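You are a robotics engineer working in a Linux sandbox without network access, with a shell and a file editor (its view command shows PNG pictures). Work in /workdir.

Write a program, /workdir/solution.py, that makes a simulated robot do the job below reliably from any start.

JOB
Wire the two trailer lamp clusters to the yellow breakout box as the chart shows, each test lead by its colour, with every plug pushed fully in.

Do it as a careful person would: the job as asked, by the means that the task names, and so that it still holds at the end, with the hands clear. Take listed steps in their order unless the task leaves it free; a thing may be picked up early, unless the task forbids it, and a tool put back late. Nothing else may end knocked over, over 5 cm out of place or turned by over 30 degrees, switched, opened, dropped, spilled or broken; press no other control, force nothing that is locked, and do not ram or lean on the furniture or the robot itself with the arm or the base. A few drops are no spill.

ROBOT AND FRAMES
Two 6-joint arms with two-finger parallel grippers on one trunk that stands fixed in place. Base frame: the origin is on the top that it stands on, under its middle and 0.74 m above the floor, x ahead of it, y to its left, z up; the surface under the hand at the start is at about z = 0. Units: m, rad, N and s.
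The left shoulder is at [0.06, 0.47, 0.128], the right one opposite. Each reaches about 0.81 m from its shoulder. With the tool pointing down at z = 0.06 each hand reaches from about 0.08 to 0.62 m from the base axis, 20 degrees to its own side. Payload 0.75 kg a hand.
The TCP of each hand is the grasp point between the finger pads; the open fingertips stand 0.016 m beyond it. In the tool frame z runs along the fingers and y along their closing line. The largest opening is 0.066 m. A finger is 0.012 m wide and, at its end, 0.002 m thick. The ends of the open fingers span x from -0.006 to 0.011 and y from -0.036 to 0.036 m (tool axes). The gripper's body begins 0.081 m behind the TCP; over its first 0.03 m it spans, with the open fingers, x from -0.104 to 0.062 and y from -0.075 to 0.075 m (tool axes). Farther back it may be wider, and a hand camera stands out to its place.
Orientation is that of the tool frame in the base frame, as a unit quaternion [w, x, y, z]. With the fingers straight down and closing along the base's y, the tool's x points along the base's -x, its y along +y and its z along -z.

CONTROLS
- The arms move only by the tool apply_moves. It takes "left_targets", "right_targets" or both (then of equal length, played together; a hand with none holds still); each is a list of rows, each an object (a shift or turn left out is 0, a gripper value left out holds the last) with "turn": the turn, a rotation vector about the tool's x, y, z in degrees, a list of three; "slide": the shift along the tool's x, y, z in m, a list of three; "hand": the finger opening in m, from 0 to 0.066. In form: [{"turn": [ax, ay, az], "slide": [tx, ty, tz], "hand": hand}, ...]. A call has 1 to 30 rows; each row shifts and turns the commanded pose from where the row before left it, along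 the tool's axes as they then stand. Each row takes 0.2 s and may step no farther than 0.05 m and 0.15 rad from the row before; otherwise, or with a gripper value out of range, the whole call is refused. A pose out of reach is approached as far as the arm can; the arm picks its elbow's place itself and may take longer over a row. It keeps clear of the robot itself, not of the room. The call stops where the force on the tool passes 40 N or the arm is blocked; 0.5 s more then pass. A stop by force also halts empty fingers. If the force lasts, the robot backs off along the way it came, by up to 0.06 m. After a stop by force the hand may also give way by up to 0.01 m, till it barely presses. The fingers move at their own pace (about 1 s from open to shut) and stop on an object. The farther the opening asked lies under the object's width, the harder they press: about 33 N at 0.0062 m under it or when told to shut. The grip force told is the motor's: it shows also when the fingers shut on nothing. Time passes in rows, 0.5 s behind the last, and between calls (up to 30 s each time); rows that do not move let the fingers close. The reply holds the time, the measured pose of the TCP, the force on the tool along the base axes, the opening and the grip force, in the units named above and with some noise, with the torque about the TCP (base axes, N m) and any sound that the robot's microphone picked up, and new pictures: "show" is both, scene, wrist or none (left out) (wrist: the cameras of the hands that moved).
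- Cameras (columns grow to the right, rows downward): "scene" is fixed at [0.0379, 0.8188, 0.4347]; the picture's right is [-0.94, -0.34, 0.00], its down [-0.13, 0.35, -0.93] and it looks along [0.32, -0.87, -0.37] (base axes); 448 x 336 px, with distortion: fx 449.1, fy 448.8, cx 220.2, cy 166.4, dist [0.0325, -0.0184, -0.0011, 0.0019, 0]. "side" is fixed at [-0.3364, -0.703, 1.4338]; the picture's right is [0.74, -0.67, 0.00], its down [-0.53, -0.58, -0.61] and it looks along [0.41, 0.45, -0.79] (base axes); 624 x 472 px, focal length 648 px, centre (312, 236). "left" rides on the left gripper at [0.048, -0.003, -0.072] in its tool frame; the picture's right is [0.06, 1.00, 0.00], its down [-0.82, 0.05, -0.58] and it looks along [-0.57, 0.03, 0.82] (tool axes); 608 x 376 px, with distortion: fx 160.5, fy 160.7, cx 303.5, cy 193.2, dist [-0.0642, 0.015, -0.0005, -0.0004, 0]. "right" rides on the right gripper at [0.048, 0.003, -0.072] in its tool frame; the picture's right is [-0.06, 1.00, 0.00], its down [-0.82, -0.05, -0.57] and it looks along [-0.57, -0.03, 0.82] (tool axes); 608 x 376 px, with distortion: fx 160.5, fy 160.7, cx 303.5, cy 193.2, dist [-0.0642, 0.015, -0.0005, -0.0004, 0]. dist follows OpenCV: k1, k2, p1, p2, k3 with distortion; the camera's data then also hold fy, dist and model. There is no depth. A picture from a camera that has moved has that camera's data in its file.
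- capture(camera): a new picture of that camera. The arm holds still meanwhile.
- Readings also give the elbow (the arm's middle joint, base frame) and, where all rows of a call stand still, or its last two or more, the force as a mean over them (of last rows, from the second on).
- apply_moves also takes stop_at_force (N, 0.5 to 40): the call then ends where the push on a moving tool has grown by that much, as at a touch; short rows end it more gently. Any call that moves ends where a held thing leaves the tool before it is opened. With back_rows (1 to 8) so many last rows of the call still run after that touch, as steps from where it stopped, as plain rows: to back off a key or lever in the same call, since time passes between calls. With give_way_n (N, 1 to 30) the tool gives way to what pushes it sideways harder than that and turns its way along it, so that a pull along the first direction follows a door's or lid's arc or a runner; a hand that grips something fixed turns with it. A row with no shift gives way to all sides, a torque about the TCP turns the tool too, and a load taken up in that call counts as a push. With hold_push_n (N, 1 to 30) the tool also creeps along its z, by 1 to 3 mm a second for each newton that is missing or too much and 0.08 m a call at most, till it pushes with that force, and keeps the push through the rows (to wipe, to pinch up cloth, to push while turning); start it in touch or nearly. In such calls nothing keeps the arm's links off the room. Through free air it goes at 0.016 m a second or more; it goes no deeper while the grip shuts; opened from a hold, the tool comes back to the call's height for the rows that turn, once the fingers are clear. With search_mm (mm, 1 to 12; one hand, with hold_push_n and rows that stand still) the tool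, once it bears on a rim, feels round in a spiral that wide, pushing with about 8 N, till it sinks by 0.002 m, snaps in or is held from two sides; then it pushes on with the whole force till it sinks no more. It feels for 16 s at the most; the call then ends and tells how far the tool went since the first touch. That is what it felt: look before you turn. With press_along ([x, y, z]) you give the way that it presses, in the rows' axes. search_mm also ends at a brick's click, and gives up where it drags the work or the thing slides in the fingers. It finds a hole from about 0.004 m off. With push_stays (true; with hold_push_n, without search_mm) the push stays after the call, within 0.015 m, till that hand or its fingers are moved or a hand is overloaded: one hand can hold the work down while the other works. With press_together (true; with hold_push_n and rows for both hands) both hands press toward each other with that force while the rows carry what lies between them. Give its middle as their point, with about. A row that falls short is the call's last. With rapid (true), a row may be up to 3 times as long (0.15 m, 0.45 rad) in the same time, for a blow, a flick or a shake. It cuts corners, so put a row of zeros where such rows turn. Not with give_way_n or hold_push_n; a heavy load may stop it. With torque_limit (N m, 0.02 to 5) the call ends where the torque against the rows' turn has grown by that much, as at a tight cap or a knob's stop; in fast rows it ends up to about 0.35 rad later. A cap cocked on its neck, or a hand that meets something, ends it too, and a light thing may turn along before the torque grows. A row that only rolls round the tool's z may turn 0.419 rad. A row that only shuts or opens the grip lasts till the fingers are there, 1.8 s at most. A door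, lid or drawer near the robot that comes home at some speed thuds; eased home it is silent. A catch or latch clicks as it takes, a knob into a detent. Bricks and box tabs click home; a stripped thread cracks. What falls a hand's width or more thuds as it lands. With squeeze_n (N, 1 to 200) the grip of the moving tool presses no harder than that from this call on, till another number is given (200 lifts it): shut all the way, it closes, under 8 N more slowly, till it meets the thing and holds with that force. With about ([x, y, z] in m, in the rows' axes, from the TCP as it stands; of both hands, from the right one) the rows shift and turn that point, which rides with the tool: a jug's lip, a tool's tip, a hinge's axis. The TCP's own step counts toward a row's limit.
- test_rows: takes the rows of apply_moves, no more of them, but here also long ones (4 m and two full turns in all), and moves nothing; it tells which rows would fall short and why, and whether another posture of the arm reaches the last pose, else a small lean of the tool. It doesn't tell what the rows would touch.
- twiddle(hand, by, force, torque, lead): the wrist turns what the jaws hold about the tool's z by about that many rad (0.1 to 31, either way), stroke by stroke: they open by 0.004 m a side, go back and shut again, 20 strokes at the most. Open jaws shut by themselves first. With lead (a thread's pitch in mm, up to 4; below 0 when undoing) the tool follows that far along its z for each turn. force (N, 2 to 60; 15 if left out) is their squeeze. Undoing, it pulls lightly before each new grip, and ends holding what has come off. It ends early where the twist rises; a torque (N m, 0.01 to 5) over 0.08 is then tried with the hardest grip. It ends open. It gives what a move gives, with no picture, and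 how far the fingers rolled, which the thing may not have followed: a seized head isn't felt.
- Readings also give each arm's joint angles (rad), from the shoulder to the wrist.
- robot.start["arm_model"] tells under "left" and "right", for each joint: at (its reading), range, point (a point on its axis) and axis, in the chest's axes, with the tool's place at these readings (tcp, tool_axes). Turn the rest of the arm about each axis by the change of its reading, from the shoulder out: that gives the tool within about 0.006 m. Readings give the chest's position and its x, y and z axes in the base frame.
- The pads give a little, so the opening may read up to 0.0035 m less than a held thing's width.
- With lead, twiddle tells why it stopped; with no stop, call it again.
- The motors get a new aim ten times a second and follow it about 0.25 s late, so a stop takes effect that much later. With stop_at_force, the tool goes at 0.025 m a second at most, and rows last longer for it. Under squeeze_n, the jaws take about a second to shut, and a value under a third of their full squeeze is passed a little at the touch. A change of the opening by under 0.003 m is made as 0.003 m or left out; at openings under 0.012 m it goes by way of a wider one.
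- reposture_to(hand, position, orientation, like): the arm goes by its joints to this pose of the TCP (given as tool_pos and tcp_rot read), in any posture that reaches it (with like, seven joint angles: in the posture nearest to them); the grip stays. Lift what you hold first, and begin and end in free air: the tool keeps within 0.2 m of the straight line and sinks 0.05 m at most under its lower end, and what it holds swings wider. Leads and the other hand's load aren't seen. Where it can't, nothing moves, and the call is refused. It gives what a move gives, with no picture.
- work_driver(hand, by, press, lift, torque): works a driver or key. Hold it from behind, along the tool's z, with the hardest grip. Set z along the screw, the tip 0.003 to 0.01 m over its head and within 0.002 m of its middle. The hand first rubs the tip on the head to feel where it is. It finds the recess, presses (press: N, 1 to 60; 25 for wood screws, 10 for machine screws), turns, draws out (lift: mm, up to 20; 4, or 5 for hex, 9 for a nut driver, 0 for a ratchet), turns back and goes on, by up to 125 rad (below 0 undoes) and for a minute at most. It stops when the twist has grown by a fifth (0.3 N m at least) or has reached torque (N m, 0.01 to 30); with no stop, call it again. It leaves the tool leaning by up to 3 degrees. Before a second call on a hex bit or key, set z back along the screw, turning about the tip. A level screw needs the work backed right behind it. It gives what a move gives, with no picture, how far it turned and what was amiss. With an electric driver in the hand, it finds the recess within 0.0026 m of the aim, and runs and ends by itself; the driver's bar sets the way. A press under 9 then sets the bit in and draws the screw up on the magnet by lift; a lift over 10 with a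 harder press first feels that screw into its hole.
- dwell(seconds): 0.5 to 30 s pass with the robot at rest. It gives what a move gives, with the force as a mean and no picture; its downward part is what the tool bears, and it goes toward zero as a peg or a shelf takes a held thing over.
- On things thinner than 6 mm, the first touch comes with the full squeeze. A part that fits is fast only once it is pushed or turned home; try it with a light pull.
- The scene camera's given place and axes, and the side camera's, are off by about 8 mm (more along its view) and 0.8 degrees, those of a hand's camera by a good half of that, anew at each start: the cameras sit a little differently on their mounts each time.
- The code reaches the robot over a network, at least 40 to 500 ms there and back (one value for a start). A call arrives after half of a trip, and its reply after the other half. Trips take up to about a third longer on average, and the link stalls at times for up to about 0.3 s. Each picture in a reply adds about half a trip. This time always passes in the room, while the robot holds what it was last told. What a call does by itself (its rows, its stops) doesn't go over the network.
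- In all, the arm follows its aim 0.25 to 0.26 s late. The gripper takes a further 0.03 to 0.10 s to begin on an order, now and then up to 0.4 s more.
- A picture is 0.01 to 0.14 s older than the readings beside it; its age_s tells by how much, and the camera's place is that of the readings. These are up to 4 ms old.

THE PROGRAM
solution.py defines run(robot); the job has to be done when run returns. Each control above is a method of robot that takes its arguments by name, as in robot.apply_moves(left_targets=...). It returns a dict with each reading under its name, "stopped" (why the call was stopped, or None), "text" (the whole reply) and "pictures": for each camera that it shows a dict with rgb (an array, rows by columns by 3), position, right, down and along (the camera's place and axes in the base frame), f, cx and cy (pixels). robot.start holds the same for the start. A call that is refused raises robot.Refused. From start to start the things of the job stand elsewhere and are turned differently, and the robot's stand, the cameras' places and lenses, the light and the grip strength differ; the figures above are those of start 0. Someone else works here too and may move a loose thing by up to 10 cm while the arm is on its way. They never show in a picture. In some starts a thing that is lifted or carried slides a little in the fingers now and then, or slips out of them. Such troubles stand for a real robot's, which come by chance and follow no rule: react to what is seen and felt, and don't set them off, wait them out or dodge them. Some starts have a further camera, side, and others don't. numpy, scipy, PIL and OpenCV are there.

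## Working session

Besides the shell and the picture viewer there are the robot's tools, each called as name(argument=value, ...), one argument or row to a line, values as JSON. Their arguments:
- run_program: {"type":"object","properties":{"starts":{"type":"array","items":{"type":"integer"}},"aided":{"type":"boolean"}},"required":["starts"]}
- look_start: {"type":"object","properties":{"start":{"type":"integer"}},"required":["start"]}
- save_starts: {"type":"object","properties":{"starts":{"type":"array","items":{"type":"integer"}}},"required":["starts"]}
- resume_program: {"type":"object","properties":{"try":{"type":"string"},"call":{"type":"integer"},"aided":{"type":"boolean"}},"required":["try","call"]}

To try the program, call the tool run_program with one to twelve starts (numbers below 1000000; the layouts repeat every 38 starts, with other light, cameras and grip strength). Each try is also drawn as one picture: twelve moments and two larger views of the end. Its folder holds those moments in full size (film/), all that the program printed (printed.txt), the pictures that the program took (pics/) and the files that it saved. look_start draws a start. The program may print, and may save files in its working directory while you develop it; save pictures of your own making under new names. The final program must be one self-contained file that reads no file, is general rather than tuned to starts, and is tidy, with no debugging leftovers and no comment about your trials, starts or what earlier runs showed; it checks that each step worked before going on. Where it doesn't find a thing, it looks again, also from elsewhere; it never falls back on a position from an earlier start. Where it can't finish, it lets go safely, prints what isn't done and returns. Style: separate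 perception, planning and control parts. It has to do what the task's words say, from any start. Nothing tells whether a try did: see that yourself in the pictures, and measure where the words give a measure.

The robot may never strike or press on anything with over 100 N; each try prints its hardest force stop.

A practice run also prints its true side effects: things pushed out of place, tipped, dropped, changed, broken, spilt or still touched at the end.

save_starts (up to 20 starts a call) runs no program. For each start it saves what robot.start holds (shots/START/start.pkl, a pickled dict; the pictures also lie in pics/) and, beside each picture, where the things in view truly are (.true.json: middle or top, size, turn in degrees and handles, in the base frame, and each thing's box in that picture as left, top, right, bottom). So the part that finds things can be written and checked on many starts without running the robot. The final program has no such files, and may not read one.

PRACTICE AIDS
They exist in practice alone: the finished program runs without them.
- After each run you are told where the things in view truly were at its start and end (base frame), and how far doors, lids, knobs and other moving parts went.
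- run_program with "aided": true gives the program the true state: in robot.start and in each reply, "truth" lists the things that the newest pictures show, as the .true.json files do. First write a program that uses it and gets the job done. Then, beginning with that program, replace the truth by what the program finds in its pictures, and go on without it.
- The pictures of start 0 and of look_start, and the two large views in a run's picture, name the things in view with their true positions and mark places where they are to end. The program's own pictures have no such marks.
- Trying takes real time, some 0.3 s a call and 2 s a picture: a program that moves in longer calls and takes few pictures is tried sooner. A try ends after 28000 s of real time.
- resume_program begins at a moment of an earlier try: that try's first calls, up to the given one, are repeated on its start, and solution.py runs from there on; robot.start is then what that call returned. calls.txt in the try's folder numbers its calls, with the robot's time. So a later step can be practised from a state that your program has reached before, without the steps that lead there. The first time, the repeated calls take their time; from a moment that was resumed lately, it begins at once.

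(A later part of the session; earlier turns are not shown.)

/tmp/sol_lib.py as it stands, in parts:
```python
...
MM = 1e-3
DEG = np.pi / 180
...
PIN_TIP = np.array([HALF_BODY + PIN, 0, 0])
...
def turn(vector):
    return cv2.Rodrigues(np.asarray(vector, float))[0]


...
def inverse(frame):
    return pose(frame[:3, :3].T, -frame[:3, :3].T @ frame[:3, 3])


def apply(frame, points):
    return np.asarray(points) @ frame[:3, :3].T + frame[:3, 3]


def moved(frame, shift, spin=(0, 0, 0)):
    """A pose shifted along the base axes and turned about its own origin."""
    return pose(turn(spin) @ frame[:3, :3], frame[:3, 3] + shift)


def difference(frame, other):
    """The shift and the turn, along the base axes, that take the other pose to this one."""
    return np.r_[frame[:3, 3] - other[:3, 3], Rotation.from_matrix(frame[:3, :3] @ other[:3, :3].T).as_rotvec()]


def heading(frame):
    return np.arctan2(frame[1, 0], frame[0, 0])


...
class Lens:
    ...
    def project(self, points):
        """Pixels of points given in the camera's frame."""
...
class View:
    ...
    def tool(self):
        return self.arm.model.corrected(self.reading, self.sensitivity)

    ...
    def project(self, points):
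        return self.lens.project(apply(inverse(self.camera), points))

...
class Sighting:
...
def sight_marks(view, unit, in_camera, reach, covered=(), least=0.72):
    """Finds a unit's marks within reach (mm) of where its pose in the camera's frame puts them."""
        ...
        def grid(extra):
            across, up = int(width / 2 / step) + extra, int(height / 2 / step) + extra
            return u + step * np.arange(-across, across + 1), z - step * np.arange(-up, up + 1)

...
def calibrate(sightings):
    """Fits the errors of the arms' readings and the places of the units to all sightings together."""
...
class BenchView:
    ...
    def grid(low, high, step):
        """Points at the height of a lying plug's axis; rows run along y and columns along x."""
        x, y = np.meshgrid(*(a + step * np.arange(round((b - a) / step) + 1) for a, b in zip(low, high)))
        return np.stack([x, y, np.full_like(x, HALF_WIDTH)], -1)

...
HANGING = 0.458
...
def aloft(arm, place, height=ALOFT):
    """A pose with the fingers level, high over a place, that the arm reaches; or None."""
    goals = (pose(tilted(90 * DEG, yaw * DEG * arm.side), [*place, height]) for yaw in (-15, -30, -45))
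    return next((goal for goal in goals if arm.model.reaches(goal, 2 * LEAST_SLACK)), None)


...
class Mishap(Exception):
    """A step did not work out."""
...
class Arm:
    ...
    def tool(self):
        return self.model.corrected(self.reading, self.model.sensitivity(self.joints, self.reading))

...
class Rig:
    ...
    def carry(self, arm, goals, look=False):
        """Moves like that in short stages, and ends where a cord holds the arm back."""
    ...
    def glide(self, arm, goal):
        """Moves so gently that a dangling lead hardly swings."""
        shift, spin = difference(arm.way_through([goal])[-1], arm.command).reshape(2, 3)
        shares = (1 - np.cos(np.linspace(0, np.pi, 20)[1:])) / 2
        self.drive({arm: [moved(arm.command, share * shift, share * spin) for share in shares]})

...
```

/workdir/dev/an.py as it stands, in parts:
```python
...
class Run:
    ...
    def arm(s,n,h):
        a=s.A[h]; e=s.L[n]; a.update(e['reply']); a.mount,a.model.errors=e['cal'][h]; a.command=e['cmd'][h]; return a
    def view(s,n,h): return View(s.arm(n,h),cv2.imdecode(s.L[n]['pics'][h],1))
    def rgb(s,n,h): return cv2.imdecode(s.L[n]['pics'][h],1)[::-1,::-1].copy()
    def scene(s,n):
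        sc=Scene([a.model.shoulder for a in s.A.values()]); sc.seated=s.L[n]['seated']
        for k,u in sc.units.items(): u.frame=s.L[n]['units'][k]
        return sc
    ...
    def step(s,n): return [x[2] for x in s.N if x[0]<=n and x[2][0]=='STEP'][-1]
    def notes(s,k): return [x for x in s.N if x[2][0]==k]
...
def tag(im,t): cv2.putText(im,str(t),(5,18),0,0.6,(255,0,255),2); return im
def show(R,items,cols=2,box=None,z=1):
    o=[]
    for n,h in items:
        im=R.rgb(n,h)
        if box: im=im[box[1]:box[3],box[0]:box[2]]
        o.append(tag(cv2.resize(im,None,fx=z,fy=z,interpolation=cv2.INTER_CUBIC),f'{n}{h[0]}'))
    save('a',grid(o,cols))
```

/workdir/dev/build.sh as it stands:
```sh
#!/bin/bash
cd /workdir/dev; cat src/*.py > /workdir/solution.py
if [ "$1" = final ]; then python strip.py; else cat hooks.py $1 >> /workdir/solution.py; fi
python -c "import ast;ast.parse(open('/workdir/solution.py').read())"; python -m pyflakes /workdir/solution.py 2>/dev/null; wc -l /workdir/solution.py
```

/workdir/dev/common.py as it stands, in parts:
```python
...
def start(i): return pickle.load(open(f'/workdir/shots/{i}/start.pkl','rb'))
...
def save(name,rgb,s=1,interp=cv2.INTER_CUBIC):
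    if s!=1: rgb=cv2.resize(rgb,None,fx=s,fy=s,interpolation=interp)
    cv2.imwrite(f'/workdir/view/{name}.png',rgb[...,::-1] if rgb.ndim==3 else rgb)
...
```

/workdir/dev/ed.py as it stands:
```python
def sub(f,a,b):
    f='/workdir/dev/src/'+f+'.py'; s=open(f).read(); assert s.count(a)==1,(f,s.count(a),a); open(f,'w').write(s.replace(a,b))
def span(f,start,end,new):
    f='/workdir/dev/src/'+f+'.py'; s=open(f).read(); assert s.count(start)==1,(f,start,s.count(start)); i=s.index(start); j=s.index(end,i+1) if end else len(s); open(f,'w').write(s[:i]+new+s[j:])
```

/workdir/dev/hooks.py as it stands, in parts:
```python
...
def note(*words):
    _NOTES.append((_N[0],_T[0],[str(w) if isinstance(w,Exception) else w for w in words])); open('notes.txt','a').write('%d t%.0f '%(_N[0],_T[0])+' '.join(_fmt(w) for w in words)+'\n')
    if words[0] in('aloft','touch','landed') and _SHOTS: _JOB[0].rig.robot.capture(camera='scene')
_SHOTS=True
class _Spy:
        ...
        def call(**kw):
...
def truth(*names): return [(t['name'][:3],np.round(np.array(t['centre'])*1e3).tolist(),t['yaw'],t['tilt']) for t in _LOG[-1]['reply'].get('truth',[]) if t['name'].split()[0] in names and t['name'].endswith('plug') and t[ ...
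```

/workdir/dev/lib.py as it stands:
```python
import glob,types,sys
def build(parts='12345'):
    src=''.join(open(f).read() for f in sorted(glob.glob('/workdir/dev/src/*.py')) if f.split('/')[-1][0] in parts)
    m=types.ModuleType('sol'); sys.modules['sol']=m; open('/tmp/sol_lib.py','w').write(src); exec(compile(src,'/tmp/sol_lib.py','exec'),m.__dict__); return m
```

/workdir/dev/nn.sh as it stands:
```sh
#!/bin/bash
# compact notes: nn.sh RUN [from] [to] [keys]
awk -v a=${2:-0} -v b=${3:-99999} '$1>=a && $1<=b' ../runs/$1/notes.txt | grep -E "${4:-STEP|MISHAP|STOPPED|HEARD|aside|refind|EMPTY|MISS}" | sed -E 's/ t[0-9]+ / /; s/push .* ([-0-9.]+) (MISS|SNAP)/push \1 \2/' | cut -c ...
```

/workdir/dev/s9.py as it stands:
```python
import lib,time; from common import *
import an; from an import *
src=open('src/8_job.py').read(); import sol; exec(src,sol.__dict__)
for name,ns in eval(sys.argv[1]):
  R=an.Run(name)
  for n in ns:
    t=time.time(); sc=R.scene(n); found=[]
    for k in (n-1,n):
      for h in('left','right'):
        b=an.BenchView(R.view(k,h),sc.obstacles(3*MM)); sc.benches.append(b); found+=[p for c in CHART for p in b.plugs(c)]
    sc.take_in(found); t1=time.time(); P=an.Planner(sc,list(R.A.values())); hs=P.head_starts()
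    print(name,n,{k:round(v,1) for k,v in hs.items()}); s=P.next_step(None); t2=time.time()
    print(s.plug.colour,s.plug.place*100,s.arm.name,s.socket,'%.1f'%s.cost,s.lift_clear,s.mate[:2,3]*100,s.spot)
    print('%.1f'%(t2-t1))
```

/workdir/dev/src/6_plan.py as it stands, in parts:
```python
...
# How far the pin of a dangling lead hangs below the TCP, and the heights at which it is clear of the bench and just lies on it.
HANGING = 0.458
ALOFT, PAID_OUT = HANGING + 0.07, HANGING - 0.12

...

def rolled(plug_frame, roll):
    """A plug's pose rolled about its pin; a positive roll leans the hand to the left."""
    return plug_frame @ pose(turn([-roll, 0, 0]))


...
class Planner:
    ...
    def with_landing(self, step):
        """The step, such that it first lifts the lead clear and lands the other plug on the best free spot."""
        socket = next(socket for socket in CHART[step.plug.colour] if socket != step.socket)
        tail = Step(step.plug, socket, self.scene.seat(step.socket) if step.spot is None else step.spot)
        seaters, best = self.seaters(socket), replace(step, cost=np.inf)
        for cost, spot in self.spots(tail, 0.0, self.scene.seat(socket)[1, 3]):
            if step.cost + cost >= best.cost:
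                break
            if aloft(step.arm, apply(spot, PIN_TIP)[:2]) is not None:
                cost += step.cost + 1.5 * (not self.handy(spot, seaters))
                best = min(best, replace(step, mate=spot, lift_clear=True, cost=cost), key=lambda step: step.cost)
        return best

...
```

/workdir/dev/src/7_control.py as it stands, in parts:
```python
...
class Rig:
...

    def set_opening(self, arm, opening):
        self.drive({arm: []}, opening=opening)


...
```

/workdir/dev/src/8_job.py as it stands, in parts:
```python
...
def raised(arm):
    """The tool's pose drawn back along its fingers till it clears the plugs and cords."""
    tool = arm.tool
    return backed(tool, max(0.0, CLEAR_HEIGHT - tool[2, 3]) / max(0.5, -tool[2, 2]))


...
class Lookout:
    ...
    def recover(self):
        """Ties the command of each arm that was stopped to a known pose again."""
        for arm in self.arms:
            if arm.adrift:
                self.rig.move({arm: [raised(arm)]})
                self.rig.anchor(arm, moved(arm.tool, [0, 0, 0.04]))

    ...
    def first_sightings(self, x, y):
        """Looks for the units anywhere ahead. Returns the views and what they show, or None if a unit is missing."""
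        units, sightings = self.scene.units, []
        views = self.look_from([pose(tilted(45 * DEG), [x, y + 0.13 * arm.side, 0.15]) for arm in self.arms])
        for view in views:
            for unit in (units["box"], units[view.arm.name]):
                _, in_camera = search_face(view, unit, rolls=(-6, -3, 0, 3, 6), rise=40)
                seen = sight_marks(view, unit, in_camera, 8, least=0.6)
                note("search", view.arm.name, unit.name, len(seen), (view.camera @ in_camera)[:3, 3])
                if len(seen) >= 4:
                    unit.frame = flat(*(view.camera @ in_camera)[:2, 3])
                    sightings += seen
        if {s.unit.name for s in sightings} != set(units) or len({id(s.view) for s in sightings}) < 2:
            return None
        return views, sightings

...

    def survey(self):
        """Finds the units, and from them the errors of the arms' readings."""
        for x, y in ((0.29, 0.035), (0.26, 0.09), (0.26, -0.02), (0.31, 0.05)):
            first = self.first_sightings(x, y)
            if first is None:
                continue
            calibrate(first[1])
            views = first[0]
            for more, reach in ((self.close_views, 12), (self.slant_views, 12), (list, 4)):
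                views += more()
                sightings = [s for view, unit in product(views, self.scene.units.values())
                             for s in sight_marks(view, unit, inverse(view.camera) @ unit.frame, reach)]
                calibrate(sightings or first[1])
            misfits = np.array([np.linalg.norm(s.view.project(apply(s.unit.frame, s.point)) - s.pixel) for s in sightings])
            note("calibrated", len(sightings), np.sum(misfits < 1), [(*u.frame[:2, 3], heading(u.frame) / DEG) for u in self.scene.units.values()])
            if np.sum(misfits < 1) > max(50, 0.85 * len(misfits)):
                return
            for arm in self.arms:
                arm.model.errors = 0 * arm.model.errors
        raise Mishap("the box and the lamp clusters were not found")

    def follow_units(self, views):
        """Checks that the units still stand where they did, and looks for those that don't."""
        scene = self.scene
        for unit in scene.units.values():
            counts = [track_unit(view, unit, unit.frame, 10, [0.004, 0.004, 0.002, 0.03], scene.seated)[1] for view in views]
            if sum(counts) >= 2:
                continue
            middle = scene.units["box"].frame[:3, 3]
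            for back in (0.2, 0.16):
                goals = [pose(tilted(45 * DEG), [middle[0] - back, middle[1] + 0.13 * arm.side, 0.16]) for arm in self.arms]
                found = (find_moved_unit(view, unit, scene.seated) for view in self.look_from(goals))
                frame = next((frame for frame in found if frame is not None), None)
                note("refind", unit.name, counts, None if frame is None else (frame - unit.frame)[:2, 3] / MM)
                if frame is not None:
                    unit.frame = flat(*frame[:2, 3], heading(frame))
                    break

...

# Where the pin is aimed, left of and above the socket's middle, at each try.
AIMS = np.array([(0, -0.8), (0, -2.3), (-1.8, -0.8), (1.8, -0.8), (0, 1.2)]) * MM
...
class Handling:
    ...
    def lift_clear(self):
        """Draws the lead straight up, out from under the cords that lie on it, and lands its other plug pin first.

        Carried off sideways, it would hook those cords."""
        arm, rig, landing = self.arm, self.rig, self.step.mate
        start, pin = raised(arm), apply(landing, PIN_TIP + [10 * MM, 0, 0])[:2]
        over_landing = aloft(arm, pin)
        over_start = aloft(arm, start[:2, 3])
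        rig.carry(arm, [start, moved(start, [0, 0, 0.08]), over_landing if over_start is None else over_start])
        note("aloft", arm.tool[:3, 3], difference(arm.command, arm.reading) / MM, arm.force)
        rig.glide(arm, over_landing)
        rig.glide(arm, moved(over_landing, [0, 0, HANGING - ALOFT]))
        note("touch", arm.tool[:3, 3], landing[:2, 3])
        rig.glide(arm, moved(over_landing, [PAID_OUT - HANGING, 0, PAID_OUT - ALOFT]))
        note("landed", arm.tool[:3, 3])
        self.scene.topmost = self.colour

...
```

View /workdir/view/a.png

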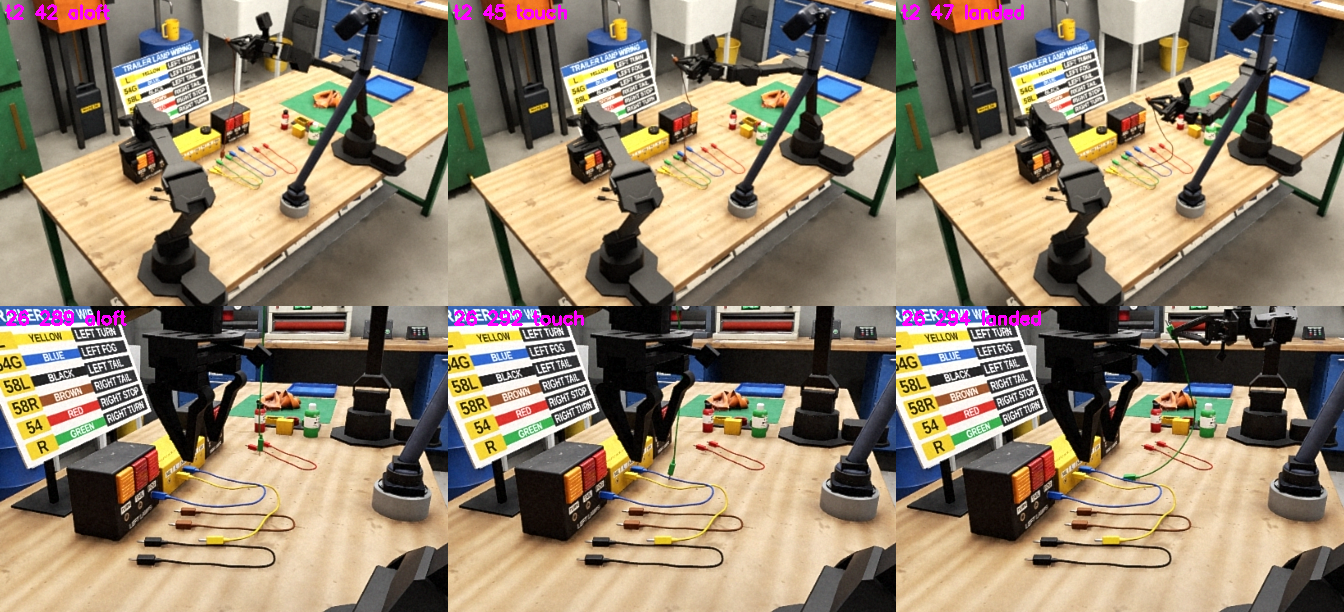

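```bash
cd /workdir/dev; cat > t8.py <<'E'
from b2 import *
import glob
for d in sorted(glob.glob('/workdir/runs/034_start*')):
    R=Run(d.split('/')[-1])
    for (n,t,w),(n2,_,_) in zip(R.notes('aloft'),R.notes('touch')):
        st=R.step(n); s=''
        for k in (n+1,n2+1):
            ts=sorted(R.truth(k,st[1]+' plug'),key=lambda t:t['centre'][2]); T=R.arm(k,st[2]).tool
            if ts and ts[0]['centre'][2]<0.2:
                yaw=np.arctan2(T[1,2],T[0,2]); s+=' yaw%4.0f %s'%(yaw/DEG,(turn([0,0,-yaw])@(np.array(ts[0]['centre'])-T[:3,3])*1e3).round())
        if s: print(d[-2:],st[1][:3],st[2][0],s)
E
python t8.py; ./nn.sh 034_start2 85 112 "STEP|hover|shaft|down|grip|hold"; ./nn.sh 034_start26 165 190 "STEP|hover|shaft|down|grip|hold"; python -c "
from b2 import *
o=[]
for name,ns in (('034_start2',(80,110)),('034_start26',(160,190))):
    R=Run(name)
    for n,t,w in R.N:
        if ns[0]<n<ns[1] and w[0] in('hover','hold'): o.append(tag(cv2.resize(R.rgb(n,R.step(n)[2])[90:250,230:380],None,fx=1.6,fy=1.6,interpolation=cv2.INTER_CUBIC),n))
save('a',grid(o,6))"
```

```text
93 STEP brown right (box,58R) (0.291,-0.0465) 5 (30,0,0) (-0,-24) -1.01 0.149 False
94 hover (0.867,(0,5.5),-10)
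94 shaft (0.0329,0.12,0.178,0.211)
101 down 0 (-0.947,1.11,0.854)
103 grip 12.1
107 hold 12.1 (14.3,-0.408)
108 hold 12.1 (15.2,-1.12)
172 STEP blue left (box,54G) (0.336,0.0795) 9 (30,0,0) (0,24) -0.949 0.153 False
173 hover (0.98,(1.5,1),-2)
173 shaft (0.00847,0.0608,0.0656,0.0692)
180 down 0 (-1,1.38,-0.39)
182 grip 12
187 hold 12 (7.14,0.301)
188 hold 12 (7.15,0.293)Traceback (most recent call last):
  File "/workdir/dev/t8.py", line 8, in <module>
    ts=sorted(R.truth(k,st[1]+' plug'),key=lambda t:t['centre'][2]); T=R.arm(k,st[2]).tool
                                                                       ~~~~~^^^^^^^^^
  File "/workdir/dev/an.py", line 9, in arm
    a=s.A[h]; e=s.L[n]; a.update(e['reply']); a.mount,a.model.errors=e['cal'][h]; a.command=e['cmd'][h]; return a
                        ~~~~~~~~^^^^^^^^^^^^
  File "/tmp/sol_lib.py", line 1188, in update
    rotation = Rotation.from_quat(np.roll(reply[self.name + "_tcp_rot"], -1))
                                          ~~~~~^^^^^^^^^^^^^^^^^^^^^^^^
KeyError: 'right_tcp_rot'
```

View /workdir/view/a.png

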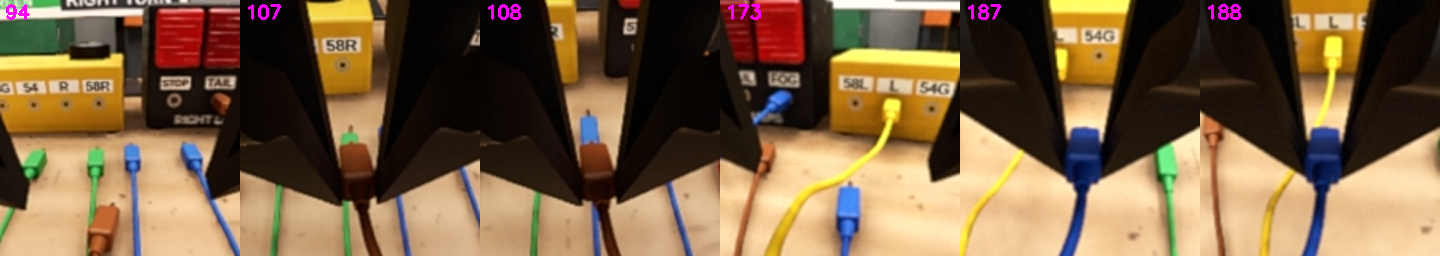

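```bash
cd /workdir/dev; sed -i 's/T=R.arm(k,st\[2\]).tool/T=R.arm(k-1,st[2]).tool/' t8.py; python t8.py
```

```text
t2 bro r  yaw  16 [  -7.   57. -419.] yaw  15 [ -17.  -27. -414.]
t2 bla l  yaw -14 [ -37.   -6. -425.] yaw -15 [ -24.  -12. -424.]
t2 yel l  yaw -14 [  18.   49. -428.] yaw -15 [ -44.  -27. -420.]
t2 blu l  yaw -45 [  -5.  -14. -433.] yaw -15 [ -11.   -7. -419.]
t2 red r  yaw  15 [  35.    9. -427.] yaw  45 [ -10.  -10. -412.]
22 bro r  yaw  15 [  12.  -31. -427.] yaw  15 [   1.  -17. -421.]
22 bla l  yaw -15 [  -5.   -4. -425.] yaw -15 [ -20.   -7. -425.]
22 yel l  yaw -30 [ -49.  -53. -423.] yaw -15 [ -43.  -20. -416.]
26 yel l  yaw -15 [ -58.   19. -424.] yaw -15 [  -6.  -15. -427.]
26 blu l  yaw -15 [ -17.   57. -423.] yaw -15 [ -23.   23. -415.]
26 bro l  yaw -15 [ -43.  -16. -423.] yaw -45 [  13.    2. -392.]
26 bla l  yaw -15 [ -71.    8. -417.] yaw -15 [  -5.   -8. -420.]
26 red r  yaw  15 [ -21.   -1. -428.] yaw  30 [ -24.   -6. -412.]
34 yel l  yaw -15 [  26.  -21. -423.] yaw -15 [ -39.    3. -415.]
```

```bash
cd /workdir/dev; cat > /tmp/e.py <<'E'
from ed import *
sub('6_plan','''def rolled(plug_frame, roll):''','''def over_landing(arm, spot):
    """The pose from which the plug that dangles from an arm's lead comes down on a spot, or None."""
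    return aloft(arm, apply(spot, PIN_TIP + [10 * MM, 0, 0])[:2])


def rolled(plug_frame, roll):''')
sub('6_plan','''aloft(step.arm, apply(spot, PIN_TIP)[:2]) is not None''','''over_landing(step.arm, spot) is not None''')
sub('6_plan','''HANGING = 0.458
ALOFT, PAID_OUT = HANGING + 0.07, HANGING - 0.12''','''HANGING = 0.46
ALOFT, PAID_OUT = HANGING + 0.07, HANGING - 0.12''')
span('8_job','''        arm, rig, landing = self.arm, self.rig, self.step.mate''','''        self.scene.topmost''','''        arm, rig, start = self.arm, self.rig, raised(self.arm)
        first, last = aloft(arm, start[:2, 3]), over_landing(arm, self.step.mate)
        rig.carry(arm, [start, moved(start, [0, 0, 0.08]), last if first is None else first])
        note("aloft", arm.tool[:3, 3], difference(arm.command, arm.reading) / MM, arm.force)
        rig.glide(arm, last)
        rig.rest(SWING_TIME)
        rig.glide(arm, moved(last, [0, 0, HANGING - ALOFT]))
        note("touch", arm.tool[:3, 3])
        rig.glide(arm, moved(last, [PAID_OUT - HANGING, 0, PAID_OUT - ALOFT]))
        note("landed", arm.tool[:3, 3])
''')
sub('8_job','''# Where the pin is aimed,''','''# Seconds in which a dangling lead's swing dies down.
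SWING_TIME = 12

# Where the pin is aimed,''')
sub('7_control','''    def set_opening(self, arm, opening):''','''    def rest(self, seconds):
        self.call(self.robot.dwell, [], seconds=seconds)

    def set_opening(self, arm, opening):''')
span('8_job','''    def survey(self):''','''    def follow_units(''','''    def survey_from(self, x, y):
        """Finds the units, and from them the errors of the arms' readings. Returns whether all sightings fit together."""
        for arm in self.arms:
            arm.model.errors = 0 * arm.model.errors
        views, first = self.first_sightings(x, y)
        calibrate(first)
        for more, reach in ((self.close_views, 12), (self.slant_views, 12), (list, 4)):
            views += more()
            sightings = [s for view, unit in product(views, self.scene.units.values())
                         for s in sight_marks(view, unit, inverse(view.camera) @ unit.frame, reach)]
            calibrate(sightings or first)
        misfits = np.array([np.linalg.norm(s.view.project(apply(s.unit.frame, s.point)) - s.pixel) for s in sightings])
        note("calibrated", len(sightings), np.sum(misfits < 1), [(*u.frame[:2, 3], heading(u.frame) / DEG) for u in self.scene.units.values()])
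        return np.sum(misfits < 1) > max(50, 0.85 * len(misfits))

    def survey(self):
        for x, y in ((0.29, 0.035), (0.26, 0.09), (0.26, -0.02), (0.31, 0.05), (0.24, 0.035)):
            with suppress(Mishap):
                self.recover()
                if self.survey_from(x, y):
                    return
        raise Mishap("the box and the lamp clusters were not found")

''')
sub('8_job','''Returns the views and what they show, or None if a unit is missing."""''','''Returns the views and what they show."""''')
sub('8_job','''len({id(s.view) for s in sightings}) < 2:
            return None''','''len({id(s.view) for s in sightings}) < 2:
            raise Mishap("a unit is not in view")''')
E
PYTHONPATH=. python /tmp/e.py; sed -i "s/words\[0\] in('aloft','touch','landed')/words[0] in('landed',)/" hooks.py; ./build.sh; python s9.py "(('033_start34',(16,)),)" | tail -2; grep -h "name.*dwell\|^dwell" ../runs/*/calls.txt | head -2
```

```text
1872 /workdir/solution.py
yellow [39.2  8.5] left ('left', 'TURN') 0.0 True [33.5  4.9] None
2.8
```

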